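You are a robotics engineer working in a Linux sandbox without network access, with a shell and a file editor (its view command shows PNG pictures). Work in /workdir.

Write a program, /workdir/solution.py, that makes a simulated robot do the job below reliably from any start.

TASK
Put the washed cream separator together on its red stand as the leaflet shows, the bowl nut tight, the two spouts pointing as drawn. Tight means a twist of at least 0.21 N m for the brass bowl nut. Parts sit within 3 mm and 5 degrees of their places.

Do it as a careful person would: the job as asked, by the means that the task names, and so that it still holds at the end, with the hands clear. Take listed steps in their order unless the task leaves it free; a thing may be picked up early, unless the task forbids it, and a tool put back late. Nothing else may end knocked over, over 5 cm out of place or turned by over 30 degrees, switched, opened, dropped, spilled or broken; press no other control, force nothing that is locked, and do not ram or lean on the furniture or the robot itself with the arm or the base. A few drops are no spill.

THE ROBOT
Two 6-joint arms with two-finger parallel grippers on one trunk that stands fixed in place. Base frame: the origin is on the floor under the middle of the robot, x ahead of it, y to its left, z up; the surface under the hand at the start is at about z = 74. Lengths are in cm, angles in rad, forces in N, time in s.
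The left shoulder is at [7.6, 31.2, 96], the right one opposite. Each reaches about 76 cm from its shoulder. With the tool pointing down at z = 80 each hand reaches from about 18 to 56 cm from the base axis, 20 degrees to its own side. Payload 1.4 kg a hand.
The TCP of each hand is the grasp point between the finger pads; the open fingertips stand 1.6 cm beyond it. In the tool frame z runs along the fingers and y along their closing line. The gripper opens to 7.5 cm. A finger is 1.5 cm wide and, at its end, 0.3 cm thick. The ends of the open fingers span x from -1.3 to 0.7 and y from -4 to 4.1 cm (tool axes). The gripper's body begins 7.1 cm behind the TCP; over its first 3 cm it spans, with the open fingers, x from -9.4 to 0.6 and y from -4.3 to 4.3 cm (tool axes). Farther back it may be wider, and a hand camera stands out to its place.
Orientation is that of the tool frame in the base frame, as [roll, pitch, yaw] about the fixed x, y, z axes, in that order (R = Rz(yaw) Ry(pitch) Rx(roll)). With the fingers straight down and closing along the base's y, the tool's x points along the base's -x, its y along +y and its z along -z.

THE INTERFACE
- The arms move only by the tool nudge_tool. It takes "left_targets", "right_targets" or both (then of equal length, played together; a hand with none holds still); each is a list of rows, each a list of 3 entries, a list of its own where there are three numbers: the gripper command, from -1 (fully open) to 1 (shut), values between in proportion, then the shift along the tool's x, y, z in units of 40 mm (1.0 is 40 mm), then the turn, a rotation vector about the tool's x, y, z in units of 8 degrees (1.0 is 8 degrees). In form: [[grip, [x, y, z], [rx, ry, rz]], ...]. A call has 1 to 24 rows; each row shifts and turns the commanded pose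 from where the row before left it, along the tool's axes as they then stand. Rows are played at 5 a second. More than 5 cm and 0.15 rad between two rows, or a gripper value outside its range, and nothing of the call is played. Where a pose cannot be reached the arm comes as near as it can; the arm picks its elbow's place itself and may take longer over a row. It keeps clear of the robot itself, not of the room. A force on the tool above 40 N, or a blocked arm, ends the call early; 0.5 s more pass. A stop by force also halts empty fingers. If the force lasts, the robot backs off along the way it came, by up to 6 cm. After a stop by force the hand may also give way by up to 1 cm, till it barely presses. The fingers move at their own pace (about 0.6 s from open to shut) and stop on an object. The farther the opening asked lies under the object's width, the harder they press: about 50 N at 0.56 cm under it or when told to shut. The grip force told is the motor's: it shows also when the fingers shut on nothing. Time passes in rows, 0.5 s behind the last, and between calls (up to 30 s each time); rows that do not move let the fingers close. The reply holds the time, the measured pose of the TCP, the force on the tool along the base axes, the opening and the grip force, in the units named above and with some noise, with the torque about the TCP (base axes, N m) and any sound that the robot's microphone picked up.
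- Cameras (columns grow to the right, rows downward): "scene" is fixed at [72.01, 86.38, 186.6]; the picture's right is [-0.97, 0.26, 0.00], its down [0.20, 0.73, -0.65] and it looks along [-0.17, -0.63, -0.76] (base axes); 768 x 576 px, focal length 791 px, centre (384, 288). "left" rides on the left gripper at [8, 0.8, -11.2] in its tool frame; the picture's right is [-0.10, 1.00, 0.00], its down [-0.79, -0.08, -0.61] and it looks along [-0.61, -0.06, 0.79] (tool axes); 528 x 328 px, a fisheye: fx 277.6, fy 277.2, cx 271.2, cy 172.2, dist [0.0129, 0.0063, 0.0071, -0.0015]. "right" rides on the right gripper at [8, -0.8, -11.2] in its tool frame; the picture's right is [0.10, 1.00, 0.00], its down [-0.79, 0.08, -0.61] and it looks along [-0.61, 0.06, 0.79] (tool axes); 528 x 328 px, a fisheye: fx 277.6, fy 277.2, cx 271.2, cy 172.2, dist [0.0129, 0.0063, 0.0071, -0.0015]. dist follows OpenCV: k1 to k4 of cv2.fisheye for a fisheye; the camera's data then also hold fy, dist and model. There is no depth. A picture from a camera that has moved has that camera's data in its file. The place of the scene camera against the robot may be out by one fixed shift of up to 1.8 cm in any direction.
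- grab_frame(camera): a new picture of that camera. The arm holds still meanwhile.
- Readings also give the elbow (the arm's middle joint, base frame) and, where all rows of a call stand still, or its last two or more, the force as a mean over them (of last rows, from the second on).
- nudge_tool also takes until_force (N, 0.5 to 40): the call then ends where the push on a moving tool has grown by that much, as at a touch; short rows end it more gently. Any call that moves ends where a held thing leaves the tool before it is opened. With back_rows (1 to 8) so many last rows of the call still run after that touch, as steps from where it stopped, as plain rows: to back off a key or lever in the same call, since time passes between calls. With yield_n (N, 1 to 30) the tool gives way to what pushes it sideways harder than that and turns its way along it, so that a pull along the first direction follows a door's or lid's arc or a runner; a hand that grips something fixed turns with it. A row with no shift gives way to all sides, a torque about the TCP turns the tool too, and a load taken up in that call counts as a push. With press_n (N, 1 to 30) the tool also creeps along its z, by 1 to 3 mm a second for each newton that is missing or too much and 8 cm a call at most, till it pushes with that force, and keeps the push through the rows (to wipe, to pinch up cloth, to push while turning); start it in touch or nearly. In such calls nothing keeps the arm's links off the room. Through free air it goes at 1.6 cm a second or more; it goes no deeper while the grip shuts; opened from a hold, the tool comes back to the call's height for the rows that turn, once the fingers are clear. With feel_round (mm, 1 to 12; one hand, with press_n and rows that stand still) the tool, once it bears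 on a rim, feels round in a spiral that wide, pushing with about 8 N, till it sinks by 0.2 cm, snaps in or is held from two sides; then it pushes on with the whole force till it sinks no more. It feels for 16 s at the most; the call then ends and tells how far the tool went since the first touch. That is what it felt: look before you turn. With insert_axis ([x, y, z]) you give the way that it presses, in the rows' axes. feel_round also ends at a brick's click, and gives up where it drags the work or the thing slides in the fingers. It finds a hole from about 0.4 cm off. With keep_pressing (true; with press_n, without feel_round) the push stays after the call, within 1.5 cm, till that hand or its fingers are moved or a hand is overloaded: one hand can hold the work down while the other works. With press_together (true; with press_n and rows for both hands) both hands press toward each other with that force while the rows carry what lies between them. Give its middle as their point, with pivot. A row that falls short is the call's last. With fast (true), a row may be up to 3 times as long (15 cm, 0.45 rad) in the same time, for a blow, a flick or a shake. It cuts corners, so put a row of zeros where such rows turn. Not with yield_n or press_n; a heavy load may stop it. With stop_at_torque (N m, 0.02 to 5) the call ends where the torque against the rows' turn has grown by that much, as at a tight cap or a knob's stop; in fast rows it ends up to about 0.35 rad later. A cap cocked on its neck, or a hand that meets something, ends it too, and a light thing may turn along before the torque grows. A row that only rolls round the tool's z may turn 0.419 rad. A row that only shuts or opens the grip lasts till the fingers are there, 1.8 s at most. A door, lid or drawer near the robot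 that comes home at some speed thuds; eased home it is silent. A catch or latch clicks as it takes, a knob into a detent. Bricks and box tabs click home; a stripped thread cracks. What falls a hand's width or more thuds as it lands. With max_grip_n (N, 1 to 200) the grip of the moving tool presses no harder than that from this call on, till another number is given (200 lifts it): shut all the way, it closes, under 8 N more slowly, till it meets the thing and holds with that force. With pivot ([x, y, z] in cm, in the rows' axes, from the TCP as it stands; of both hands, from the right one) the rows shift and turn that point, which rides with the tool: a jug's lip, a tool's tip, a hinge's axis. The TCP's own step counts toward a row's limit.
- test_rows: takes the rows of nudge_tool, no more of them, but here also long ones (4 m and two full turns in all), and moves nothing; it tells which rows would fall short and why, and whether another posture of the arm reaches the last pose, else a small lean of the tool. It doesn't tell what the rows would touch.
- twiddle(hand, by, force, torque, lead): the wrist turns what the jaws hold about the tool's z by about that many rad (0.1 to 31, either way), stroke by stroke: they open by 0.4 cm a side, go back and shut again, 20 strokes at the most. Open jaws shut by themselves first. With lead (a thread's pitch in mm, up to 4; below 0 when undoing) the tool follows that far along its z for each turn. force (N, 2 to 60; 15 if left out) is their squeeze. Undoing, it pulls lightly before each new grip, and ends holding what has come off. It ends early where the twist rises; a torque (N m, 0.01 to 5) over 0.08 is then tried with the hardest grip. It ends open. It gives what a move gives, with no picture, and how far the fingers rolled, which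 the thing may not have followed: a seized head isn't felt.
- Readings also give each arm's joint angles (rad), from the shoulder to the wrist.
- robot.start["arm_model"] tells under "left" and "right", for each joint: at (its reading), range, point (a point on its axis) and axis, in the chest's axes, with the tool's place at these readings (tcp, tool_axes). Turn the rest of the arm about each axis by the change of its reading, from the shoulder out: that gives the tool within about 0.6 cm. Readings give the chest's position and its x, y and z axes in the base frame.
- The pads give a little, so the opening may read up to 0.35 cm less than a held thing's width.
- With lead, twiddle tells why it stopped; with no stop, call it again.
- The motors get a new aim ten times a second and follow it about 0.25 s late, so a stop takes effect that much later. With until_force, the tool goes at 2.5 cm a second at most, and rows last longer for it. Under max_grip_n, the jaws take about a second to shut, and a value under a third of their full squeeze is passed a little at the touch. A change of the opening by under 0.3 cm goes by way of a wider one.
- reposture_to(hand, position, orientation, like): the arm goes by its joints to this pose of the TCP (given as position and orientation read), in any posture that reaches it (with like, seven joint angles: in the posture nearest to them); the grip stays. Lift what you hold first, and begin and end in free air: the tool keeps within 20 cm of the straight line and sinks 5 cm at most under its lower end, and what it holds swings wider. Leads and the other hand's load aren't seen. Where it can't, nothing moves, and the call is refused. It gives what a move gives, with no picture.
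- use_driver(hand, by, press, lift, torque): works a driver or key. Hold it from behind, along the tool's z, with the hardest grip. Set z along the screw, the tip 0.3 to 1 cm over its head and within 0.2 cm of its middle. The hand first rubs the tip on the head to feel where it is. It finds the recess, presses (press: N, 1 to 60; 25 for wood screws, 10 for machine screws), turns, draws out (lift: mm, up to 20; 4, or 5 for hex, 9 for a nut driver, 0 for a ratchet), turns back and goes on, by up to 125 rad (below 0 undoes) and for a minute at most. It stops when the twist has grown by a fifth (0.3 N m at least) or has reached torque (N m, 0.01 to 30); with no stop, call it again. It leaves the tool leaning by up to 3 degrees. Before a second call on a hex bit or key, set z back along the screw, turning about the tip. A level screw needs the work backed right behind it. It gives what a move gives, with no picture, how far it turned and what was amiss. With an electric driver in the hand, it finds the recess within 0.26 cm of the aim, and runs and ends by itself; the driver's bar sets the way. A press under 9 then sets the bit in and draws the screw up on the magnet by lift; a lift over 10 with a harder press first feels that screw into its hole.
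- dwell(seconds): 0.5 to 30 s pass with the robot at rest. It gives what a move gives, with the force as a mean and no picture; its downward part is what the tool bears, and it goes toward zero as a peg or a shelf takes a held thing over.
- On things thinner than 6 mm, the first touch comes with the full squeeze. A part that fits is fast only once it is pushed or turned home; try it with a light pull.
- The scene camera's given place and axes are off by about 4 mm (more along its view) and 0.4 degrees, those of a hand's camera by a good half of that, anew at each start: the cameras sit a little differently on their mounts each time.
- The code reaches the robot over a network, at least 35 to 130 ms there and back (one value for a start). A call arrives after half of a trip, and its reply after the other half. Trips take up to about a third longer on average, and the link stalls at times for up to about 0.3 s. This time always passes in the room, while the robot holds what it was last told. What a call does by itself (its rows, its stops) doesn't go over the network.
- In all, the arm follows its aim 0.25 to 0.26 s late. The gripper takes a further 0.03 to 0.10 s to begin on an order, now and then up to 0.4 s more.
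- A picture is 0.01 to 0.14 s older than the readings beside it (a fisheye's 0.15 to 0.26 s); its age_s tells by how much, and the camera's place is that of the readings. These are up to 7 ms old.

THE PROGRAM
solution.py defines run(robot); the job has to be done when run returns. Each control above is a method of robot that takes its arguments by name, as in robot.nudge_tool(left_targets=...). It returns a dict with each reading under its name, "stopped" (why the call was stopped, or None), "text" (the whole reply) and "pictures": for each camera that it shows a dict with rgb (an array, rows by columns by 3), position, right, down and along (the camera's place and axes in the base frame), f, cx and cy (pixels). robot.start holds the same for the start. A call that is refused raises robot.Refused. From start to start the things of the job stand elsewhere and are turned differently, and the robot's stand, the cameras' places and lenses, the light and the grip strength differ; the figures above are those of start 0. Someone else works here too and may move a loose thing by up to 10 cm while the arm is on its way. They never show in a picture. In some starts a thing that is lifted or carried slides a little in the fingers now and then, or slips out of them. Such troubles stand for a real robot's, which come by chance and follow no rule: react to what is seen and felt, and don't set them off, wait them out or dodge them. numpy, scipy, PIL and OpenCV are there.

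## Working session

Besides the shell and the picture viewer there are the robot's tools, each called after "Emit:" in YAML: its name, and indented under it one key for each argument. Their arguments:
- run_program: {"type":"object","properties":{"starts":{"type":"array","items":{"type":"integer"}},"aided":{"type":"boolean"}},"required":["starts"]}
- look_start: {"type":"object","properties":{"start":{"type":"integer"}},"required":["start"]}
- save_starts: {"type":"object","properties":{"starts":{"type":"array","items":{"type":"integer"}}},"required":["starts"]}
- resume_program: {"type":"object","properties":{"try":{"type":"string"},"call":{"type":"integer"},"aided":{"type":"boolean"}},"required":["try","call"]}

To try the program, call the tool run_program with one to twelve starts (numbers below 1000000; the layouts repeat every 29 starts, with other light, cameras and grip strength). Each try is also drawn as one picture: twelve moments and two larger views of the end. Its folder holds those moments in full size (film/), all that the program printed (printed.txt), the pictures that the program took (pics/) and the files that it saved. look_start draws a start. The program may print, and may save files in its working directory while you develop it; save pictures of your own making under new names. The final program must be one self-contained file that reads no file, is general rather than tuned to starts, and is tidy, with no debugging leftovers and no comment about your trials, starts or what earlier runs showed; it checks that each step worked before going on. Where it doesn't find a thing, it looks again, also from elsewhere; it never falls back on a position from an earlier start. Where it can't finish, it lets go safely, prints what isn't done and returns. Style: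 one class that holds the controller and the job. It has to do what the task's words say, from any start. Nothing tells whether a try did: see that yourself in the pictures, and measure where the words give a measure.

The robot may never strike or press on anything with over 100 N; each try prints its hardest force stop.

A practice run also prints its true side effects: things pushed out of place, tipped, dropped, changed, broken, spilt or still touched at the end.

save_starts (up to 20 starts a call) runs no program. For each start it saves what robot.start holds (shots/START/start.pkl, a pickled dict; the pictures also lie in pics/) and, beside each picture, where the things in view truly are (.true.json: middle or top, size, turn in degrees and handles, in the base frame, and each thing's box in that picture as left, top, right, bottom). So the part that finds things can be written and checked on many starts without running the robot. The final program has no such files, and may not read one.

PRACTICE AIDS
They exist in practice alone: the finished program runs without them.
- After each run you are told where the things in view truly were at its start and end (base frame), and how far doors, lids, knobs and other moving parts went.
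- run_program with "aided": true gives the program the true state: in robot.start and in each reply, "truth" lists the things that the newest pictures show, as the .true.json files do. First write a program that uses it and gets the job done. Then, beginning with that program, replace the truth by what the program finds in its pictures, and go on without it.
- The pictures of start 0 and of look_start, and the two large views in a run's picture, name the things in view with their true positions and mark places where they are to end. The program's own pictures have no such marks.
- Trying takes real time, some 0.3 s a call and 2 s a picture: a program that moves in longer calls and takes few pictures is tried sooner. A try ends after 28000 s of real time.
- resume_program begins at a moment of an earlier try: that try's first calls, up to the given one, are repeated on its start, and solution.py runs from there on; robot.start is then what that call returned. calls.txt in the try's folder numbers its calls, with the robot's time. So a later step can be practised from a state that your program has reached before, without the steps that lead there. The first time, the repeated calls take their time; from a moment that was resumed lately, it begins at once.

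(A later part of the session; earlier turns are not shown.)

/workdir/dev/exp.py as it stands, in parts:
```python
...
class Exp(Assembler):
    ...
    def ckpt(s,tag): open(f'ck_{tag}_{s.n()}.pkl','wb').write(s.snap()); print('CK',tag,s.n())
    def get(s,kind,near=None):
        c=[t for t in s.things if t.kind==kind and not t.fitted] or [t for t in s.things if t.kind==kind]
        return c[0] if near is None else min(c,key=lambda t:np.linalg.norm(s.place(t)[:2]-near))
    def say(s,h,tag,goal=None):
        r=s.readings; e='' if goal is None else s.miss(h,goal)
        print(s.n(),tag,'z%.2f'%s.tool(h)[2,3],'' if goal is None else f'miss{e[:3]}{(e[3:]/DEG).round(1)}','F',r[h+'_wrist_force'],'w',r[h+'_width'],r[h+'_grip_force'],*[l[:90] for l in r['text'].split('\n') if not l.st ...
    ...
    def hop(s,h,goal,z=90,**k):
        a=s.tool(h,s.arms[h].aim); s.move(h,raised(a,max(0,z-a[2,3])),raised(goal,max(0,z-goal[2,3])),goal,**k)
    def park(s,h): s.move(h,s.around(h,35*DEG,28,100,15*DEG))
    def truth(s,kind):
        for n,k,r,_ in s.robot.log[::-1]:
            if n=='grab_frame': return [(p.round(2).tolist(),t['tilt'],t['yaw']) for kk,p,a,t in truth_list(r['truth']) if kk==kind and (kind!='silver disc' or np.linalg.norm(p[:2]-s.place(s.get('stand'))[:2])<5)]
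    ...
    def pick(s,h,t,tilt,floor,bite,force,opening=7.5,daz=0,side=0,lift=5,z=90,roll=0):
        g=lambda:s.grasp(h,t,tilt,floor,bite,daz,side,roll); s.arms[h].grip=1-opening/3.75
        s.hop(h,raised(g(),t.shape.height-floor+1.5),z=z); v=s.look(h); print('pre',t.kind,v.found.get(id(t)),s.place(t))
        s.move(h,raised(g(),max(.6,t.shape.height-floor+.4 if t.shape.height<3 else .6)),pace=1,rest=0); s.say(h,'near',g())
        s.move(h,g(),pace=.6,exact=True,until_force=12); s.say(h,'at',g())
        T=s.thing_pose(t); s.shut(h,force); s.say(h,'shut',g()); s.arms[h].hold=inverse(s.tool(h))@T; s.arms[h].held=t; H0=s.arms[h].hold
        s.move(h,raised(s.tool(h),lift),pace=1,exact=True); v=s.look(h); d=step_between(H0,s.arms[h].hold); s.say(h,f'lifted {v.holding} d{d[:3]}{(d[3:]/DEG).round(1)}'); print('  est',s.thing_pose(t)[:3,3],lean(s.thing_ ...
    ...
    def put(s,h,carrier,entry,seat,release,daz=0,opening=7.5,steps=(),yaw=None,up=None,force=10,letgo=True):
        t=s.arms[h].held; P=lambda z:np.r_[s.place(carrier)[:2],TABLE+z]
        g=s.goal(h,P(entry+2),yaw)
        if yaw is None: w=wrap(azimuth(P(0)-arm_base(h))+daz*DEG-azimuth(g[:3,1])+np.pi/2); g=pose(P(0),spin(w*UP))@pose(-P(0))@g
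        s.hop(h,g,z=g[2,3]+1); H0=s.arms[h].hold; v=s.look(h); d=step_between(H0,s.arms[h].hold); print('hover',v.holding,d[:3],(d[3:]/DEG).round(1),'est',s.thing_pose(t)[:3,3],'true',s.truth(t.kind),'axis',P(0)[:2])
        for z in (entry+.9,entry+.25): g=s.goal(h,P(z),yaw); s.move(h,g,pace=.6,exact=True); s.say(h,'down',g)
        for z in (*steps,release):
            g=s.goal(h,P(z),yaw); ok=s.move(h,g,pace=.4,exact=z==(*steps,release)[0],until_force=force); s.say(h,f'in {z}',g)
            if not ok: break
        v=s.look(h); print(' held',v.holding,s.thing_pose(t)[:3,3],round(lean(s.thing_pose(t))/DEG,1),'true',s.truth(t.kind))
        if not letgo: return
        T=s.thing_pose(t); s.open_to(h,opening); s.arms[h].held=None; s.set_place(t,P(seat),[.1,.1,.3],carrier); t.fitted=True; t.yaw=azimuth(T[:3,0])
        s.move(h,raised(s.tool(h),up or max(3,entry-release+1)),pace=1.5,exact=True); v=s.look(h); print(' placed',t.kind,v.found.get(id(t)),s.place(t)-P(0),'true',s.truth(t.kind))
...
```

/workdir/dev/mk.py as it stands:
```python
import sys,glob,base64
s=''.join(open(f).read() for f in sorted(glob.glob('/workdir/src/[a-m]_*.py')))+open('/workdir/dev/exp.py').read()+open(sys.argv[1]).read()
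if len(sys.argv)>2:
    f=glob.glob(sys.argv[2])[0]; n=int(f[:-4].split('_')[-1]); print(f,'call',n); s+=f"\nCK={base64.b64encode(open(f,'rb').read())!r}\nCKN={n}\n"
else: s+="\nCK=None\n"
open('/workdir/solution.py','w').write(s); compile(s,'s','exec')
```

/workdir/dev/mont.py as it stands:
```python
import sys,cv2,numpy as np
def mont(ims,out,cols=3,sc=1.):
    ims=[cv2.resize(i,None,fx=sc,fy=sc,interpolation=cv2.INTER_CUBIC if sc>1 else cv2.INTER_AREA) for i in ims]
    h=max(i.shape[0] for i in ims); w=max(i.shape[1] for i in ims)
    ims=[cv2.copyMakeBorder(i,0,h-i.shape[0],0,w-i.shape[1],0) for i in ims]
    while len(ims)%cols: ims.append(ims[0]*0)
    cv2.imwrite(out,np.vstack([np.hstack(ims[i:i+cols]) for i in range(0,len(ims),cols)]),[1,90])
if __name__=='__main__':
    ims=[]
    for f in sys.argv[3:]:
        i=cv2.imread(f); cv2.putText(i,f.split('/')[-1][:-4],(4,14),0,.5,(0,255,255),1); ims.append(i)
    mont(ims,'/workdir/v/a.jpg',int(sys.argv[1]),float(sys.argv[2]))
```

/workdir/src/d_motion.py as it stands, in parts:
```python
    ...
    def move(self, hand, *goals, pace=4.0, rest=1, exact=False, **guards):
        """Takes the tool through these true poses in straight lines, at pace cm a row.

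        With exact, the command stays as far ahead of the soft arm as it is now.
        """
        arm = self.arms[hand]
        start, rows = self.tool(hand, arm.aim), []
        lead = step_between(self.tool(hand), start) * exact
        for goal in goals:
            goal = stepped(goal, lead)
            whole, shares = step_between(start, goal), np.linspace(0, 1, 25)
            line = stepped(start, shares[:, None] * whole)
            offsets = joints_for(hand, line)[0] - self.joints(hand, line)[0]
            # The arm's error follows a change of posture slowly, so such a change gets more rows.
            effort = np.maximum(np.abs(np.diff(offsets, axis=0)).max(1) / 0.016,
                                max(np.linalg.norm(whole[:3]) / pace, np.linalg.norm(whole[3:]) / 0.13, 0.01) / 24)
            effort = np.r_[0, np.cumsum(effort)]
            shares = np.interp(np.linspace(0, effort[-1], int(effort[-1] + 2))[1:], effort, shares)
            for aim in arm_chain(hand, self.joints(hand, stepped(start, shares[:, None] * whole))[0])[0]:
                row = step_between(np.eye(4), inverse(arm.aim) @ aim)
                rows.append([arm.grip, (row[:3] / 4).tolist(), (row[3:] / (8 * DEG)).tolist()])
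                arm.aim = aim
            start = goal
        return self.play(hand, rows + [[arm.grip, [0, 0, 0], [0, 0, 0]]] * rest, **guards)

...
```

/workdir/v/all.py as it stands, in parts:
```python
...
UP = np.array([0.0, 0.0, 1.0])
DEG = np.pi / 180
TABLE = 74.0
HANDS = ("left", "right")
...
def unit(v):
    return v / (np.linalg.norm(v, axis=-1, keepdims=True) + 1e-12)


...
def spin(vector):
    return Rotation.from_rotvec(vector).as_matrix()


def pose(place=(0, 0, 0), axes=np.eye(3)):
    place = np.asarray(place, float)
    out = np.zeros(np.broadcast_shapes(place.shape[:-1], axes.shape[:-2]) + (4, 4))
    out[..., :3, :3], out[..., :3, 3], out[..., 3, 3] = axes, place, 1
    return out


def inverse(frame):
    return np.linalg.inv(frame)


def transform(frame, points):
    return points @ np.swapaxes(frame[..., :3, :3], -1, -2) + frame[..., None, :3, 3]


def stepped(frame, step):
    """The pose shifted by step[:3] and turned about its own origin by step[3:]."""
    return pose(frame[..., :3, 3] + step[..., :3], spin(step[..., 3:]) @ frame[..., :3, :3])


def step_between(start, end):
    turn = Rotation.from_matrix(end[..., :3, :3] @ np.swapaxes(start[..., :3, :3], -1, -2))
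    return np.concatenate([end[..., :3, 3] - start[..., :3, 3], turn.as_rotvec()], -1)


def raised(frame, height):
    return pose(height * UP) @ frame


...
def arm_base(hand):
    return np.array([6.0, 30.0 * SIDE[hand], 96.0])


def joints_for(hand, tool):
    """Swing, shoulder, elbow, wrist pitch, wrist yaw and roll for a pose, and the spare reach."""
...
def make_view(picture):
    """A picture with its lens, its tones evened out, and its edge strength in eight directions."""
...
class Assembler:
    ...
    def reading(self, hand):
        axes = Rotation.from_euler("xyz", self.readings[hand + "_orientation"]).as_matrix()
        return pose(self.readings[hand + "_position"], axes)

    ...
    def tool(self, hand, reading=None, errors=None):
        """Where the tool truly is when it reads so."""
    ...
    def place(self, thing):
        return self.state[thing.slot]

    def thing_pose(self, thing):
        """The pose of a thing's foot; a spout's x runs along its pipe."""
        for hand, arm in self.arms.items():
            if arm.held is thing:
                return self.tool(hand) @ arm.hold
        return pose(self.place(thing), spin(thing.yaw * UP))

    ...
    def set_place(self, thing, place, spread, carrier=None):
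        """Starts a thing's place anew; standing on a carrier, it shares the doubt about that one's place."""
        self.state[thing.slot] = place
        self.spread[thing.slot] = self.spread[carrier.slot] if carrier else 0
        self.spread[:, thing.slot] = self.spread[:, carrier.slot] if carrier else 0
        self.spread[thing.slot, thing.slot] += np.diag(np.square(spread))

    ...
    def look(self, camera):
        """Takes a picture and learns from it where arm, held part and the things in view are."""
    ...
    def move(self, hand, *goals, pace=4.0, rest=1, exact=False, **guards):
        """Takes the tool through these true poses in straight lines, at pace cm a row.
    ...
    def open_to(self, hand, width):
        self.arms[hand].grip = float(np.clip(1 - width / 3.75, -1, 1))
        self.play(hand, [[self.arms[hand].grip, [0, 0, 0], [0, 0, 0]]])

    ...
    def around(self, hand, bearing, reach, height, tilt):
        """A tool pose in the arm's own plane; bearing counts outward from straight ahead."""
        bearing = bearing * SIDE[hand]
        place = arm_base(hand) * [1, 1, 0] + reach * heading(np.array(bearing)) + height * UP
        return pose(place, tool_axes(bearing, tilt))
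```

View /workdir/v/a.jpg

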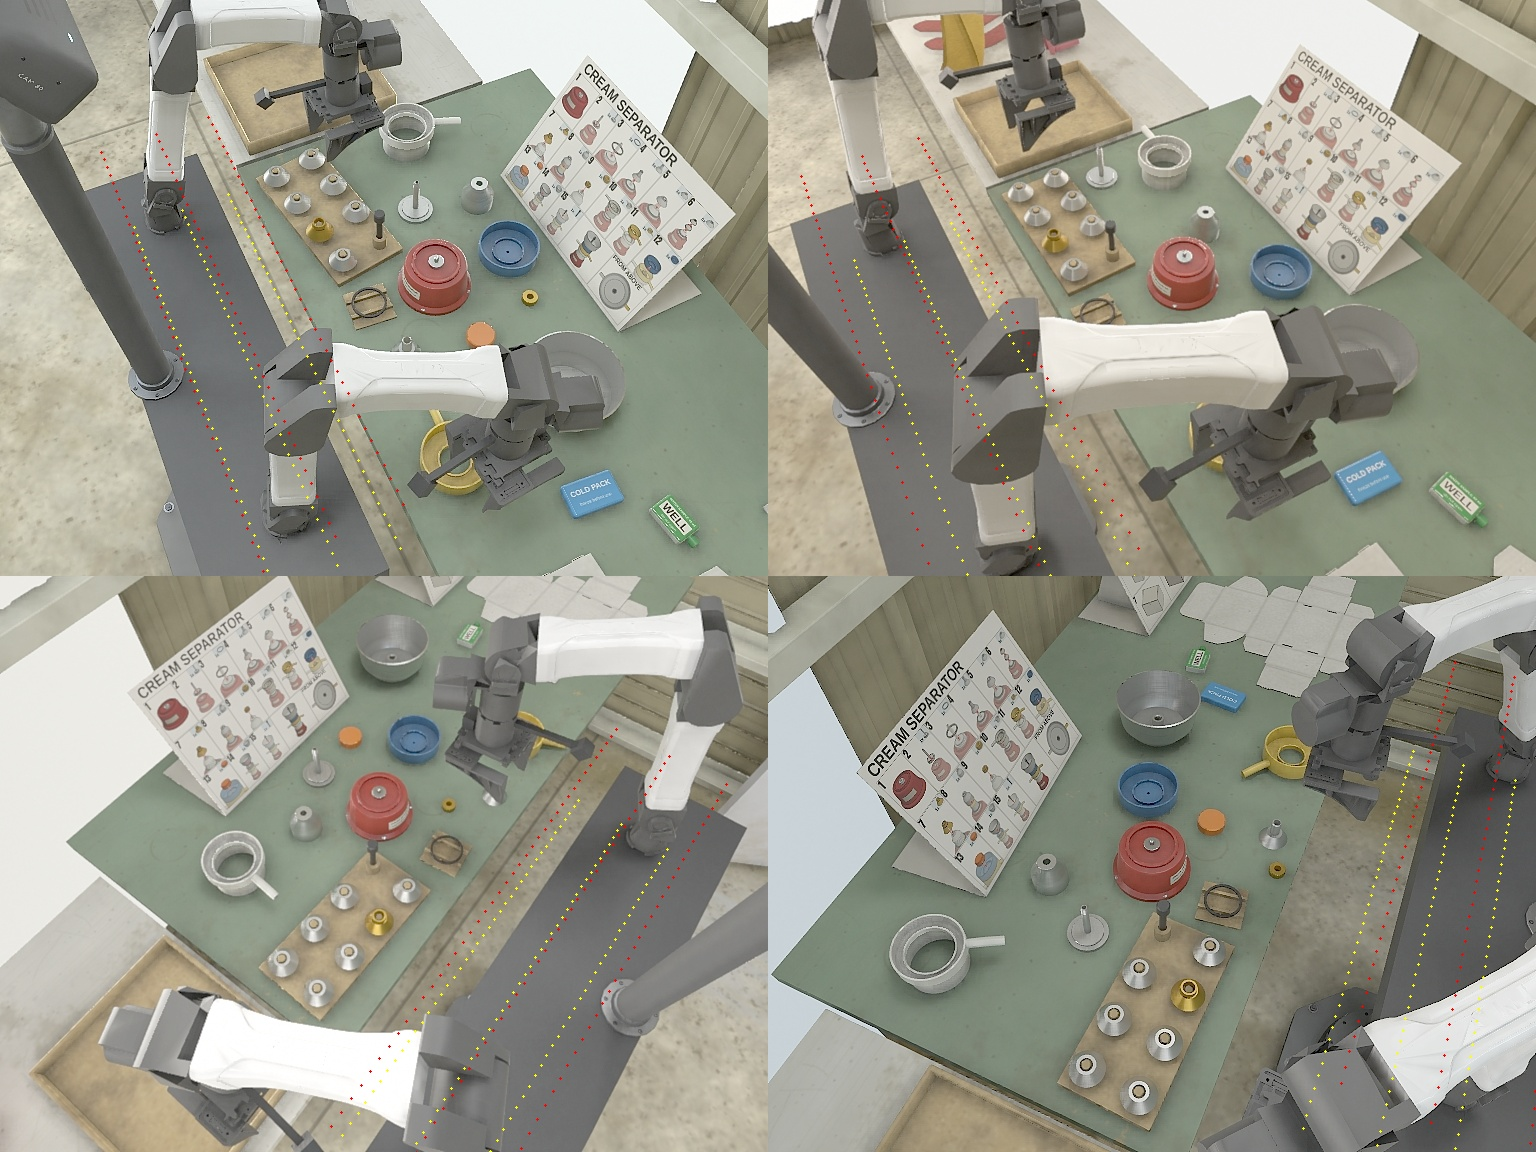

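```bash
cd /workdir/dev; cat > w3.py <<'E'
from lib import *
def ray(s,u,m=1):
    S=pickle.load(open(f'../shots/{s}/start.pkl','rb')); v=make_view(S['pictures']['scene'])
    d=v.pose[:3,:3]@np.r_[(np.array(u)-v.centre)/v.focal,1]; M=np.array([1,m,1]); return v.pose[:3,3]*M,unit(d)*M
for s,u in ((1,(197,157)),(1,(90,190)),(1,(388,570)),(3,(918-768,180)),(3,(791-768,226)),(7,(628,191)),(7,(745,246))):
    o,d=ray(s,u); print(s,u,[ (o+d*(z-o[2])/d[2]).round(1) for z in (86,88,89,90,92)])
E
python w3.py
cat > j3.py <<'E'
def job(A):
    h='left'
    def rows(T0,Ts):
        out=[]
        for T in Ts:
            r=step_between(np.eye(4),inverse(T0)@T); out.append([-1,(r[:3]/4).tolist(),(r[3:]/(8*DEG)).tolist()]); T0=T
        return out
    import re
    for b,tilt,z in [(0,0,76),(0,0,80),(0,15,76),(0,30,76),(0,30,80),(0,30,83),(0,30,86),(0,30,90),(0,50,80),(0,50,90),(-45,0,76),(-45,30,78),(-70,0,76),(45,0,76),(70,0,76),(80,30,76)]:
        rs=np.arange(40,17,-1.)
        Ts=[A.around(h,b*DEG,r,z,tilt*DEG) for r in rs]
        t=A.robot.test_rows(left_targets=rows(A.reading(h),Ts))['text']
        m=re.search(r'row (\d+)',t)
        k=int(m.group(1))-1 if m else None
        print(b,tilt,z,None if k is None else (rs[k],transform(Ts[k],np.array([8,.8,-11.2])).round(1)),t[:130].replace('\n','|'))
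E
python mk.py j3.py
```

```text
1 (197, 157) [array([16.1, 41.2, 86. ]), array([15.8, 39.3, 88. ]), array([15.7, 38.3, 89. ]), array([15.6, 37.4, 90. ]), array([15.4, 35.4, 92. ])]
1 (90, 190) [array([-4.7, 42. , 86. ]), array([-4.6, 40.1, 88. ]), array([-4.5, 39.1, 89. ]), array([-4.5, 38.1, 90. ]), array([-4.3, 36.2, 92. ])]
1 (388, 570) [array([ 15.5, -44.6,  86. ]), array([ 15.2, -45.1,  88. ]), array([ 15.1, -45.3,  89. ]), array([ 15. , -45.5,  90. ]), array([ 14.8, -45.9,  92. ])]
3 (150, 180) [array([17.2, 41.7, 86. ]), array([17.1, 39.2, 88. ]), array([17., 38., 89.]), array([17. , 36.7, 90. ]), array([16.9, 34.2, 92. ])]
3 (23, 226) [array([-6.1, 41.3, 86. ]), array([-5.6, 38.8, 88. ]), array([-5.4, 37.5, 89. ]), array([-5.1, 36.3, 90. ]), array([-4.7, 33.8, 92. ])]
7 (628, 191) [array([ 15.1, -43.1,  86. ]), array([ 15. , -41.1,  88. ]), array([ 15. , -40.2,  89. ]), array([ 14.9, -39.2,  90. ]), array([ 14.9, -37.3,  92. ])]
7 (745, 246) [array([ -7.5, -44.2,  86. ]), array([ -7. , -42.3,  88. ]), array([ -6.8, -41.3,  89. ]), array([ -6.6, -40.3,  90. ]), array([ -6.1, -38.4,  92. ])]
```

Emit:
run_program:
  starts: [5]
  aided: true

```text
start 5: the program ran to its end; ended at 1 s after 16 calls; force stops 0; side effects: none; picture: runs/013_start5/film.png
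truly, at the start (base frame, cm): bowl base middle [48.2, -12.8, 78.4], turned 62.0 degrees; black sealing ring middle [31.8, 5.8, 75.6], turned -80.0 degrees; disc holder middle [32.8, -5.8, 76.3], turned 18.0 degrees; silver disc middle [30.4, 40.9, 77.7], turned -89.0 degrees; silver disc middle [30.5, 32.5, 77.7], turned -89.0 degrees; silver disc middle [30.9, 15.7, 77.7], turned -89.0 degrees; silver disc middle [38.8, 41.1, 77.7], turned -89.0 degrees; silver disc middle [38.9, 32.7, 77.7], turned -89.0 degrees; silver disc middle [39.1, 24.3, 77.7], turned -89.0 degrees; brass disc middle [30.7, 24.1, 78.2], turned -89.0 degrees; bowl hood middle [60.6, 5.4, 77.0], turned -150.0 degrees; white milk spout middle [54.9, 28.0, 77.3], turned 89.0 degrees; yellow cream spout middle [38.1, -32.6, 76.0], turned 10.0 degrees; blue float chamber middle [62.6, -13.6, 75.8], turned 77.0 degrees; orange float middle [52.9, -26.3, 75.0], turned -127.0 degrees; milk tank middle [70.0, -33.3, 78.2], turned -8.0 degrees
truly, at the end (base frame, cm): bowl base middle [48.2, -12.8, 78.4], turned 62.0 degrees; black sealing ring middle [31.8, 5.8, 75.6], turned -80.0 degrees; disc holder middle [32.8, -5.8, 76.3], turned 18.0 degrees; silver disc middle [30.4, 40.9, 77.7], turned -89.0 degrees; silver disc middle [30.5, 32.5, 77.7], turned -89.0 degrees; silver disc middle [30.9, 15.7, 77.7], turned -89.0 degrees; silver disc middle [38.8, 41.1, 77.7], turned -89.0 degrees; silver disc middle [38.9, 32.7, 77.7], turned -89.0 degrees; silver disc middle [39.1, 24.3, 77.7], turned -89.0 degrees; brass disc middle [30.7, 24.1, 78.2], turned -89.0 degrees; bowl hood middle [60.6, 5.4, 77.0], turned -150.0 degrees; white milk spout middle [54.9, 28.0, 77.3], turned 89.0 degrees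; yellow cream spout middle [38.1, -32.6, 76.0], turned 10.0 degrees; blue float chamber middle [62.6, -13.6, 75.8], turned 77.0 degrees; orange float middle [52.9, -26.3, 75.0], turned -127.0 degrees; milk tank middle [70.0, -33.3, 78.2], turned -8.0 degrees
0 None every row is in reach
0 15 76 (np.float64(23.0), array([[18.4, 30.8, 84.7]])) left hand would fall short: row 18, 19, 20, 21, 22, 23 (row 18: the arm would meet the robot's body; short by 0.5 cm and 0.0 rad; 
0 30 76 (np.float64(25.0), array([[18.5, 30.8, 81.7]])) left hand would fall short: row 16, 17, 18, 19, 20, 21, 22, 23 (row 16: the arm would meet the robot's body; short by 0.5 cm and 0
0 30 80 (np.float64(25.0), array([[18.5, 30.8, 85.7]])) left hand would fall short: row 16, 17, 18, 19, 20, 21, 22, 23 (row 16: the arm would meet the robot's body; short by 0.5 cm and 0
0 30 83 (np.float64(19.0), array([[12.5, 30.8, 88.7]])) left hand would fall short: row 22, 23 (row 22: the arm would meet the robot's body; short by 0.4 cm and 0.0 rad; no clear posture
0 30 86 (np.float64(20.0), array([[13.5, 30.8, 91.7]])) left hand would fall short: row 21, 22, 23 (row 21: the arm would meet the robot's body; short by 0.8 cm and 0.0 rad; no clear pos
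0 30 90 (np.float64(21.0), array([[14.5, 30.8, 95.7]])) left hand would fall short: row 20, 21, 22, 23 (row 20: the arm would meet the robot's body; short by 1.0 cm and 0.0 rad; no clear
0 50 80 (np.float64(26.0), array([[18.3, 30.8, 81.1]])) left hand would fall short: row 15, 16, 17, 18, 19, 20, 21, 22, 23 (row 15: the arm would meet the robot's body; short by 0.4 cm a
0 50 90 (np.float64(21.0), array([[13.3, 30.8, 91.1]])) left hand would fall short: row 20, 21, 22, 23 (row 20: the arm would meet the robot's body; short by 0.8 cm and 0.0 rad; no clear
-45 0 76 (np.float64(40.0), array([[29.2,  7.9, 87.2]])) left hand would fall short: row 1, 2, 3, 4, 5, 6, 7, 8, 9, 20, 21, 22, 23 (row 1: the arm would meet the other arm; short by 8.0 c
-45 30 78 (np.float64(29.0), array([[18.2, 18.9, 83.7]])) left hand would fall short: row 12, 13, 14, 15, 16, 17, 18, 19, 20, 21, 22, 23 (row 12: the arm would meet the robot's body; short
-70 0 76 (np.float64(40.0), array([[17.7,  0.2, 87.2]])) left hand would fall short: row 1, 2, 3, 4, 5, 6, 7, 8, 9, 10, 11, 12, 13, 14, 15, 16, 17, 18, 19, 20, 21, 22, 23 (row 1: the arm 
45 0 76 None every row is in reach
70 0 76 (np.float64(19.0), array([[ 9. , 40.6, 87.2]])) left hand would fall short: row 22, 23 (row 22: the arm would meet the robot's body; short by 0.4 cm and 0.0 rad; no clear posture
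80 30 76 (np.float64(28.0), array([[ 7.9, 45.4, 81.7]])) left hand would fall short: row 13, 14, 15, 16, 17, 18, 19, 20, 21, 22, 23 (row 13: the arm would meet the robot's body; short by
```

```bash
cd /workdir/dev; cat > w4.py <<'E'
from lib import *
def rd(r,h): return pose(r[h+'_position'],Rotation.from_euler('xyz',r[h+'_orientation']).as_matrix())
def analyse(run,h,aim0=None):
    L=pickle.load(open(f'../runs/{run}/log.pkl','rb')); aim=rd(L[0][2],h) if aim0 is None else aim0; out=[]
    for i,(n,k,r,_) in enumerate(L):
        if n!='nudge_tool' or h+'_targets' not in k: continue
        qs=[joints_for(h,aim)[0]]
        for g,s,t in k[h+'_targets']: aim=aim@pose(4*np.array(s),spin(8*DEG*np.array(t))); qs.append(joints_for(h,aim)[0])
        if r['stopped'] or 'out of reach' in r['text']: aim=rd(r,h); continue
        q=np.array(r[h+'_joint angles'])[[0,1,3,4,5,6]]; q[4]-=np.pi/2; q[0]*=-1
        qm=joints_for(h,rd(r,h))[0]
        out.append((i,np.array(qs),qm,q))
    return out
if __name__=='__main__':
  for i,qs,qm,q in analyse('011_start5','right')[:45]:
    d=np.diff(qs,axis=0); d=d[np.abs(d).max(1)>1e-6]
    print(i,'lag',(1000*(qs[-1]-qm)).round().astype(int),'last',(1000*d[-2:].sum(0)).round().astype(int) if len(d) else '','q',qm)
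E
python w4.py
```

```text
1 lag [ 9  1 -6  3  2  6] last [-252  117 -112  -48   44 -117] q [-0.63 -0.01  1.51  1.4   0.05  0.02]
8 lag [  1  -4  15 -18   3  -3] last [  48  138 -122  -25   16  -57] q [0.76 0.66 0.9  1.22 0.06 0.02]
10 lag [-1  5 -5 -5  3 -1] last [   0   34  147 -181    0    0] q [0.64 0.6  1.22 0.63 0.06 0.02]
12 lag [ -2   9 -13   8   0  -4] last [   0   70  147 -216    0    0] q [0.37 0.48 1.51 0.63 0.06 0.02]
14 lag [-2  5  1 -5  0 -4] last [  1  40  19 -59  -1   0] q [0.37 0.62 1.6  0.39 0.05 0.02]
15 lag [ 0 -1  8 -9  0 -6] last [ -2  19   6 -24   0  -4] q [0.36 0.65 1.6  0.37 0.06 0.02]
16 lag [ 1 -3  9 -8 -1 -1] last  q [0.36 0.65 1.6  0.37 0.06 0.01]
17 lag [ 1 -5 -2 -3 -1 -1] last [  0 -33 -23  56   0   0] q [0.36 0.55 1.56 0.53 0.06 0.01]
19 lag [ -4  -4  16 -18   5  -3] last [  60  112 -152   40    6   -7] q [0.65 0.78 0.9  0.96 0.06 0.02]
21 lag [ -1  -5   5 -13   5  -1] last [ -3   1  36 -43   4  -2] q [0.64 0.78 0.96 0.89 0.06 0.01]
22 lag [  0  -7  13 -23   4   1] last [  4   2   8 -19  -2   3] q [0.64 0.78 0.96 0.88 0.06 0.01]
23 lag [ -2  -1   2 -15   1   1] last [  0   4  24 -31   1   1] q [0.64 0.78 1.   0.84 0.06 0.01]
24 lag [ 2  8 -9  1 -4 -1] last [ 0  9  2  0 -1 -3] q [0.64 0.79 1.01 0.83 0.07 0.01]
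26 lag [ 2  6 -5  0 -4 -2] last  q [0.64 0.79 1.01 0.83 0.07 0.01]
27 lag [ 2  1 -9  9 -4 -2] last [   0    3 -111  108    0    0] q [0.64 0.76 0.74 1.12 0.07 0.01]
29 lag [ -1  10 -14   3  -2   6] last [   1  161  119 -282    0    1] q [0.92 0.55 1.73 0.35 0.06 0.01]
31 lag [  1  11 -12   0  -6   9] last [  7  32   3 -34  -5   6] q [0.92 0.58 1.73 0.32 0.06 0.01]
32 lag [ 2 10 -6 -6 -3  9] last [  1  36  -6 -31  -6   9] q [0.92 0.62 1.72 0.29 0.05 0.02]
33 lag [ 1  7 -6  0 -3  4] last  q [0.92 0.62 1.72 0.28 0.05 0.02]
34 lag [-2 -2 -5 12 -2  4] last [  0 -37 -20  58   0   0] q [0.93 0.51 1.67 0.44 0.05 0.02]
36 lag [  1  -9  19 -14   1   3] last [ -47  102 -128   24   -4    6] q [0.64 0.73 0.78 1.11 0.06 0.01]
38 lag [  0 -11  18 -13   2   4] last [  0  -4  51 -41   4   2] q [0.64 0.73 0.83 1.07 0.06 0.01]
39 lag [  0 -11  15 -15   2   4] last [  0  -2  25 -25   1   0] q [0.64 0.73 0.86 1.05 0.06 0.01]
40 lag [ -2  -6  18 -21   3   5] last [  0   6  21 -28   0   0] q [0.65 0.74 1.   0.87 0.06 0.01]
41 lag [ 1  4  0 -2  1  0] last [  0  11  11 -19   0  -2] q [0.64 0.77 1.07 0.79 0.06 0.01]
42 lag [ 0  0  6 -7  1  0] last [  0   8  14 -22  -1   1] q [0.64 0.78 1.07 0.77 0.06 0.01]
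44 lag [  1  -3  12 -11   1   0] last  q [0.64 0.78 1.07 0.77 0.06 0.01]
45 lag [ -1 -10  20  -5   1   0] last [   0   -5 -107  113    0    0] q [0.65 0.74 0.8  1.08 0.06 0.01]
47 lag [ 1  1  3 -6 -1  3] last [   0  150  130 -280    0    0] q [0.71 0.26 2.03 0.34 0.06 0.01]
49 lag [ -5   3   3 -10   1  -3] last [  0  56  18 -73  -1   0] q [0.72 0.37 2.07 0.19 0.06 0.02]
50 lag [-2  0  0 -3  0 -4] last [ -5  23   8 -35   1  -3] q [0.71 0.39 2.08 0.15 0.06 0.01]
51 lag [-3  0  0 -1 -1 -5] last  q [0.71 0.39 2.08 0.15 0.06 0.01]
52 lag [ 1 -1 -4  4 -2 -2] last [  0 -47 -25  72   0   0] q [0.71 0.24 2.03 0.36 0.06 0.01]
54 lag [ -2  -3  17 -12   0   3] last [  -9  170 -237   65   -2    5] q [0.65 0.74 0.68 1.19 0.06 0.01]
56 lag [ -3  -4  13 -10   5   0] last [ -5  -5  47 -39   4  -3] q [0.64 0.73 0.76 1.13 0.06 0.01]
57 lag [ 0 -7  6 -5  1  0] last [  0  -5  28 -26   2   1] q [0.64 0.73 0.79 1.1  0.07 0.01]
58 lag [  0  -6  14 -15  -3   0] last [  1   0  28 -29  -2   0] q [0.64 0.72 0.87 1.02 0.07 0.01]
59 lag [-2 -3  8 -6 -1 -2] last [  0   6  20 -24   0   0] q [0.64 0.74 0.96 0.92 0.06 0.01]
60 lag [-3 -1  7 -9 -1 -2] last [  0   7  21 -28   0   0] q [0.64 0.75 1.01 0.86 0.06 0.01]
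61 lag [ -4  -2   9 -10   0  -4] last [  0   6  16 -22   1  -1] q [0.64 0.76 1.03 0.82 0.06 0.01]
63 lag [ -3  -4  13 -12   0  -4] last  q [0.64 0.76 1.03 0.83 0.06 0.01]
64 lag [  0 -10  24 -10   1  -5] last [   0    5 -122  117    0    0] q [0.64 0.74 0.73 1.15 0.06 0.01]
```

```bash
cd /workdir; python - <<'E'
import re
s=open('src/d_motion.py').read()
s=s.replace("""        lead = step_between(self.tool(hand), start) * exact
        for goal in goals:
            goal = stepped(goal, lead)
""","""        if exact is not None:
            arm.lead = step_between(self.tool(hand), start) * exact
        for goal in goals:
            goal = stepped(goal, arm.lead)
""")
open('src/d_motion.py','w').write(s)
s=open('dev/exp.py').read()
s=s.replace("exact=z==(*steps,release)[0],until_force","exact=True if z==(*steps,release)[0] or z==release else None,until_force")
open('dev/exp.py','w').write(s)
E
cd dev; cat > j2.py <<'E'
def job(A):
    st=A.get('stand'); base=A.get('base')
    A.hop('right',A.around('right',0,30,98,20*DEG),z=95); A.park('right'); h='left'
    for i in range(7):
        t=A.get('silver disc' if i<6 else 'brass disc'); p=A.place(t)
        A.pick(h,t,22,-.45,.9,8,opening=7.2,z=95,lift=4,daz=0 if p[0]>35 else 45*np.sign(p[1]-30))
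        seat=9.0+.385*(i+1)
        A.put(h,base,16.6,seat,seat+.5,steps=(14.5,12.5),opening=7)
    A.ckpt('discs')
    A.hop(h,A.around(h,0,30,98,20*DEG),z=95); A.park(h); h='right'
    A.pick(h,A.get('hood'),45,1.0,1.0,15,z=95)
    A.put(h,base,16.6,9.1,9.1,steps=(14.5,12,10.5))
    A.ckpt('hood')
E
python mk.py j2.py '../runs/011_start5/ck_holder_*.pkl'
```

```text
../runs/011_start5/ck_holder_65.pkl call 65
```

Emit:
resume_program:
  try: "011_start5"
  call: 65
  aided: true

```text
start 5: the program ran to its end; ended at 431 s after 158 calls; force stops 1, the hardest at 45 N; side effects: none; picture: runs/014_start5/film.png
truly, at the start (base frame, cm): bowl base middle [48.2, -12.8, 78.4], turned 62.0 degrees; black sealing ring middle [31.8, 5.8, 75.6], turned -80.0 degrees; disc holder middle [32.8, -5.8, 76.3], turned 18.0 degrees; silver disc middle [30.4, 40.9, 77.7], turned -89.0 degrees; silver disc middle [30.5, 32.5, 77.7], turned -89.0 degrees; silver disc middle [30.9, 15.7, 77.7], turned -89.0 degrees; silver disc middle [38.8, 41.1, 77.7], turned -89.0 degrees; silver disc middle [38.9, 32.7, 77.7], turned -89.0 degrees; silver disc middle [39.1, 24.3, 77.7], turned -89.0 degrees; brass disc middle [30.7, 24.1, 78.2], turned -89.0 degrees; bowl hood middle [60.6, 5.4, 77.0], turned -150.0 degrees; white milk spout middle [54.9, 28.0, 77.3], turned 89.0 degrees; yellow cream spout middle [38.1, -32.6, 76.0], turned 10.0 degrees; blue float chamber middle [62.6, -13.6, 75.8], turned 77.0 degrees; orange float middle [52.9, -26.3, 75.0], turned -127.0 degrees; milk tank middle [70.0, -33.3, 78.2], turned -8.0 degrees
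truly, at the end (base frame, cm): bowl base middle [48.0, 2.9, 86.2], turned 78.0 degrees; black sealing ring middle [48.0, 3.0, 82.8], turned -96.0 degrees; disc holder middle [48.0, 2.9, 85.3], turned 15.0 degrees; silver disc middle [48.0, 2.9, 84.3], turned 169.0 degrees; silver disc middle [48.0, 2.8, 84.7], turned -173.0 degrees; silver disc middle [48.0, 2.9, 85.0], turned -46.0 degrees; silver disc middle [48.0, 2.9, 85.4], turned -140.0 degrees; silver disc middle [47.9, 2.9, 85.8], turned -126.0 degrees; silver disc middle [48.0, 2.9, 86.2], turned -110.0 degrees; brass disc middle [48.0, 2.9, 87.1], turned -62.0 degrees; bowl hood middle [48.0, 3.0, 86.1], turned -144.0 degrees; white milk spout middle [54.9, 28.0, 77.3], turned 89.0 degrees; yellow cream spout middle [38.1, -32.6, 76.0], turned 10.0 degrees; blue float chamber middle [62.6, -13.6, 75.8], turned 77.0 degrees; orange float middle [52.9, -26.3, 75.0], turned -127.0 degrees; milk tank middle [70.0, -33.3, 78.2], turned -8.0 degrees
][-0.4  0.1 -0.2] F [0.1, 0.8, 1.7] w 7.01 0.1
187 at z78.12 miss[ 0.02  0.14 -0.05][-0.   0.2  0.1] F [1.2, -0.1, 2.5] w 7.01 0.0
188 shut z78.12 miss[ 0.04  0.2  -0.05][0.1 0.1 0.2] F [-0.4, -0.1, 0.2] w 5.24 10.2
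190 lifted True d[ 0.   -0.12 -0.04][0.1 0.1 0. ] z81.97  F [-0.1, -0.3, -2.5] w 5.24 10.4
  est [30.59 24.08 80.69] 0.23577410964303352 true [([30.6, 24.0, 80.7], 0, -89.0)]
hover True [-0.03 -0.05  0.04] [0.1 0.4 0. ] est [47.95  2.91 92.37] true [([48.0, 2.8, 92.3], 0, -64.0)] axis [48.    2.96]
193 down z92.71 miss[-0.   -0.1   0.09][ 0.  -0.1 -0.2] F [8.8, -6.0, 2.0] w 5.24 10.1
194 down z92.25 miss[ 0.02  0.03 -0.1 ][0.1 0.  0.1] F [3.9, -2.7, 0.8] w 5.24 10.6
195 in 14.5 z89.86 miss[ 0.11 -0.04 -0.06][ 0.  -0.1  0.1] F [5.1, -1.9, 0.7] w 5.24 10.5
196 in 12.5 z88.16 miss[-0.05 -0.01 -0.36][ 0.2  0.3 -0.1] F [-0.6, 0.9, 0.8] w 5.24 10.9
197 in 12.195 z87.40 miss[-0.07  0.15  0.1 ][-0.2 -0.1  0.1] F [-5.5, 2.4, -1.7] w 5.24 10.4
 held True [48.14  2.82 86.1 ] 0.2 true [([48.1, 2.8, 86.0], 0, -64.0)]
 placed brass disc True [ 0.02 -0.03 11.69] true [([48.0, 2.9, 85.7], 0, -64.0)]
CK discs 201
pre hood True [60.65  5.41 74.  ]
207 near z79.18 miss[-0.   -0.05 -2.62][ 0.2 -0.4  0.1] F [-6.2, -4.1, 28.6] w 7.46 0.1
208 at z79.44 miss[-0.07  0.04 -2.88][-0.  -0.2  0.2] F [2.6, 0.7, 15.5] w 7.46 0.0 stopped in row 5 (right hand): the force on the tool passed its limit at 45 N (the reading
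209 shut z79.93 miss[-0.59 -0.34 -3.38][-1.   1.4  0.1] F [4.7, 3.0, 14.7] w 3.37 12.1
211 lifted True d[0.35 0.02 0.04][-0.1  0.4  0.1] z82.66  F [7.9, 5.2, -1.1] w 3.37 12.3
  est [59.31  4.49 76.47] 3.741698638675408 true [([59.4, 4.6, 76.2], 4, -149.0)]
hover True [ 0.   -0.   -0.01] [ 0.1  0.2 -0.1] est [47.67  2.46 91.19] true [([47.8, 2.5, 90.9], 2, -144.0)] axis [48.    2.95]
214 down z97.67 miss[ 0.05 -0.12  0.04][ 0.1  0.1 -0.1] F [5.5, 3.6, 0.4] w 3.36 12.4
215 down z97.30 miss[-0.02  0.01 -0.24][0.  0.2 0.2] F [2.4, 2.2, 1.4] w 3.36 11.8
216 in 14.5 z94.85 miss[ 0.14 -0.04 -0.13][-0.1  0.4 -0.1] F [-0.5, -0.5, 1.3] w 3.36 12.2
217 in 12 z92.36 miss[ 0.14 -0.02 -0.15][-0.2  0.2 -0.1] F [-4.4, -3.1, -0.2] w 3.36 11.8
218 in 10.5 z90.88 miss[ 0.03 -0.03 -0.17][-0.2  0.3  0. ] F [0.8, 0.1, 2.3] w 3.36 12.1
219 in 9.1 z89.33 miss[-0.22 -0.08 -0.02][-0.3  0.4  0.1] F [-4.8, -5.2, 1.3] w 3.36 11.3
 held True [48.01  3.   83.2 ] 1.4 true [([48.1, 3.1, 83.0], 2, -144.0)]
 placed hood True [-0.    0.03  9.16] true [([48.0, 3.0, 83.1], 0, -144.0)]
CK hood 223
```

```bash
cd /workdir; cat leaf.py | head -30; ls v | head -50; cd dev; cat > w5.py <<'E'
from lib import *
for s in range(29):
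    S=pickle.load(open(f'../shots/{s}/start.pkl','rb')); v=make_view(S['pictures']['scene'])
    c=v.rgb.astype(float)+5; m=(c[...,0]>1.7*c[...,1])&(c[...,0]>1.7*c[...,2])&(c[...,1]<1.35*c[...,2])
    n,lab,st,ce=cv2.connectedComponentsWithStats(cv2.morphologyEx(m.astype(np.uint8),cv2.MORPH_CLOSE,np.ones((5,5))))
    k=1+st[1:,4].argmax(); d=v.pose[:3,:3]@np.r_[(ce[k]-v.centre)/v.focal,1]; o=v.pose[:3,3]; p=o+d*(78.5-o[2])/d[2]
    print(s,p[:2].round(0),st[k,4],[round(np.linalg.norm((p-arm_base(h))[:2])) for h in HANDS],end=' | ' if s%2==0 else '\n')
E
python w5.py
```

```text
import cv2,numpy as np
im=cv2.imread('shots/5/pics/000_scene.png')
src=(np.float32([[42,494],[640,38],[1029,571],[660,1152]])+.5)/4-.5+np.float32([10,70])
W,H=900,640
dst=np.float32([[0,0],[W,0],[W,H],[0,H]])
H0=cv2.getPerspectiveTransform(src,dst)
ref=cv2.warpPerspective(im,H0,(W,H),flags=cv2.INTER_CUBIC)
sift=cv2.SIFT_create()
out={}
def feats(g):
    return sift.detectAndCompute(g,None)
import pickle
refs=[]
g=cv2.cvtColor(ref,6)
for sx,sy in ((.5,.5),(.5,.35),(.35,.5)):
    k,d=feats(cv2.resize(g,None,fx=sx,fy=sy,interpolation=cv2.INTER_AREA)); refs.append((np.float32([p.pt for p in k])/[sx,sy],d))
asift=cv2.AffineFeature_create(sift,3)
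k,d=asift.detectAndCompute(cv2.resize(g,None,fx=.5,fy=.5,interpolation=cv2.INTER_AREA),None); P=np.float32([p.pt for p in k])*2
for s in range(40):
    im=cv2.imread(f'shots/{s}/pics/000_scene.png')
    k2,d2=feats(cv2.resize(cv2.cvtColor(im,6),None,fx=2,fy=2,interpolation=cv2.INTER_CUBIC))
    m=cv2.BFMatcher().match(d2,d); m=sorted(m,key=lambda x:x.distance)[:250]
    a=np.float32([k2[x.queryIdx].pt for x in m])/2; b=P[[x.trainIdx for x in m]]
    Hh,inl=cv2.findHomography(a,b,cv2.RANSAC,6)
    try:
        w=cv2.warpPerspective(im,Hh,(W,H),flags=cv2.INTER_CUBIC)
        M=np.eye(3,dtype=np.float32)
        _,M=cv2.findTransformECC(g,cv2.cvtColor(w,6),M,cv2.MOTION_HOMOGRAPHY,(3,50,1e-5),None,5)
        Hh=np.linalg.inv(M)@Hh
    except Exception as e: print('ecc fail',s)
a.jpg
a.png
all.py
leaf.pkl
sheet0.jpg
sheet12.jpg
sheet18.jpg
sheet24.jpg
sheet6.jpg
0 [48. -7.] 3823 [56, 48] | 1 [47.  1.] 3251 [51, 52]
2 [ 54. -19.] 1450 [69, 50] | 3 [53.  2.] 2649 [55, 57]
4 [47.  3.] 1679 [49, 53] | 5 [47.  6.] 4410 [48, 54]
6 [57.  7.] 2530 [56, 64] | 7 [ 51. -11.] 3187 [61, 49]
8 [57. 11.] 4307 [55, 66] | 9 [54. -6.] 3473 [60, 54]
10 [51. 12.] 3656 [49, 62] | 11 [72. 85.] 4589 [86, 133]
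12 [57. 10.] 4398 [55, 65] | 13 [57. 11.] 4639 [55, 65]
14 [ 53. -11.] 3890 [63, 51] | 15 [54.  5.] 3582 [54, 60]
16 [54. -4.] 4488 [59, 54] | 17 [52.  6.] 3928 [52, 58]
18 [ 43. -41.] 2756 [80, 39] | 19 [ 68. 108.] 2682 [99, 151]
20 [49.  8.] 3753 [49, 57] | 21 [54.  9.] 3379 [52, 62]
22 [47. -4.] 4410 [53, 48] | 23 [50.  2.] 1098 [52, 54]
24 [53.  5.] 4610 [53, 59] | 25 [50.  3.] 572 [52, 55]
26 [ 41. -33.] 3492 [72, 35] | 27 [47.  8.] 2403 [46, 55]
28 [57.  7.] 5267 [56, 63] | 
```

```bash
cd /workdir; tail -8 leaf.py; python - <<'E'
import pickle,cv2,numpy as np
o=pickle.load(open('v/leaf.pkl','rb'))
print(type(o),len(o))
ims=[(v[0] if isinstance(v,tuple) else v) for v in o.values()]
print([i.shape for i in ims[:2]])
m=np.median(np.array([i.astype(np.float32)/i.mean() for i in ims]),0); m=np.clip(m*170,0,255).astype(np.uint8)
m=cv2.addWeighted(m,2.5,cv2.GaussianBlur(m,(0,0),4),-1.5,0)
cv2.imwrite('v/a.jpg',cv2.resize(m,None,fx=1.4,fy=1.4))
E
```

```text
        Hh=np.linalg.inv(M)@Hh
    except Exception as e: print('ecc fail',s)
    out[s]=cv2.warpPerspective(im,Hh,(W,H),flags=cv2.INTER_CUBIC); print(s,inl.sum(),end='; ')
pickle.dump(out,open('v/leaf.pkl','wb'))
t=[]
for s in range(40):
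    c=out[s][440:,590:].copy(); c=np.clip(c*(200/np.percentile(c,90)),0,255).astype(np.uint8); cv2.putText(c,str(s),(5,20),0,.7,(0,0,255),2); t.append(cv2.resize(c,None,fx=.8,fy=.8))
cv2.imwrite('v/a.jpg',np.vstack([np.hstack(t[i:i+5]) for i in range(0,40,5)]))
<class 'dict'> 40
[(640, 900, 3), (640, 900, 3)]
```

View /workdir/v/a.jpg

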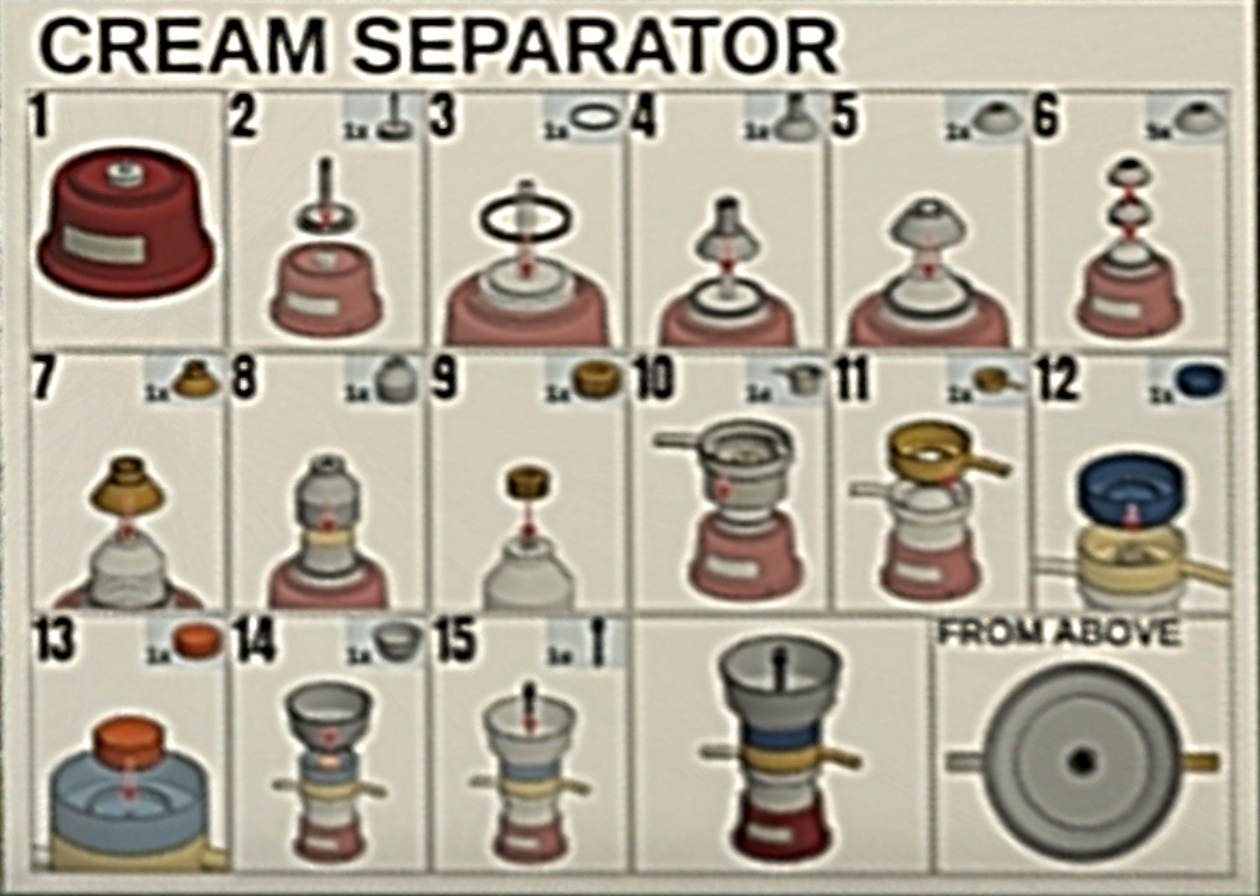

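```bash
cd /workdir/dev; cat > j4.py <<'E'
def job(A):
    st=A.get('stand'); base=A.get('base'); h='right'; nut=A.get('nut')
    A.pick(h,nut,30,.25,.3,15,opening=4.5,z=95)
    A.put(h,base,16.6,16,16.2,daz=40,steps=(16.4,),letgo=False,force=8)
    A.ckpt('nut0')
    P=lambda z:np.r_[A.place(base)[:2],TABLE+z]
    for z in (15.9,15.6):
        g=A.goal(h,P(z)); A.move(h,g,pace=.15,exact=None,until_force=8,rest=3); A.say(h,f'press {z}',g); print(A.thing_pose(nut)[:3,3])
    A.look(h); print(A.thing_pose(nut)[:3,3])
    g=A.tool(h); g=raised(g,-.1)
    for k in range(4):
        gs=[pose(P(0),spin(-a*DEG*UP))@pose(-P(0))@g for a in (k*20+10,k*20+20)]
        A.move(h,*gs,exact=None,rest=3); A.say(h,f'turn {k}',gs[-1]); print(A.readings[h+'_ft_torque'],A.thing_pose(nut)[:3,3])
    v=A.look(h); print(v.holding,A.thing_pose(nut)[:3,3],A.truth('base'),A.truth('hood'))
    T=A.thing_pose(nut); A.open_to(h,4.5); A.arms[h].held=None; A.set_place(nut,T[:3,3],[.1,.1,.3],base); nut.fitted=True
    v=A.look(h); print(v.found[id(nut)],A.place(nut))
    A.ckpt('nut1')
E
python mk.py j4.py '../runs/014_start5/ck_hood_*.pkl'
```

```text
../runs/014_start5/ck_hood_223.pkl call 223
```

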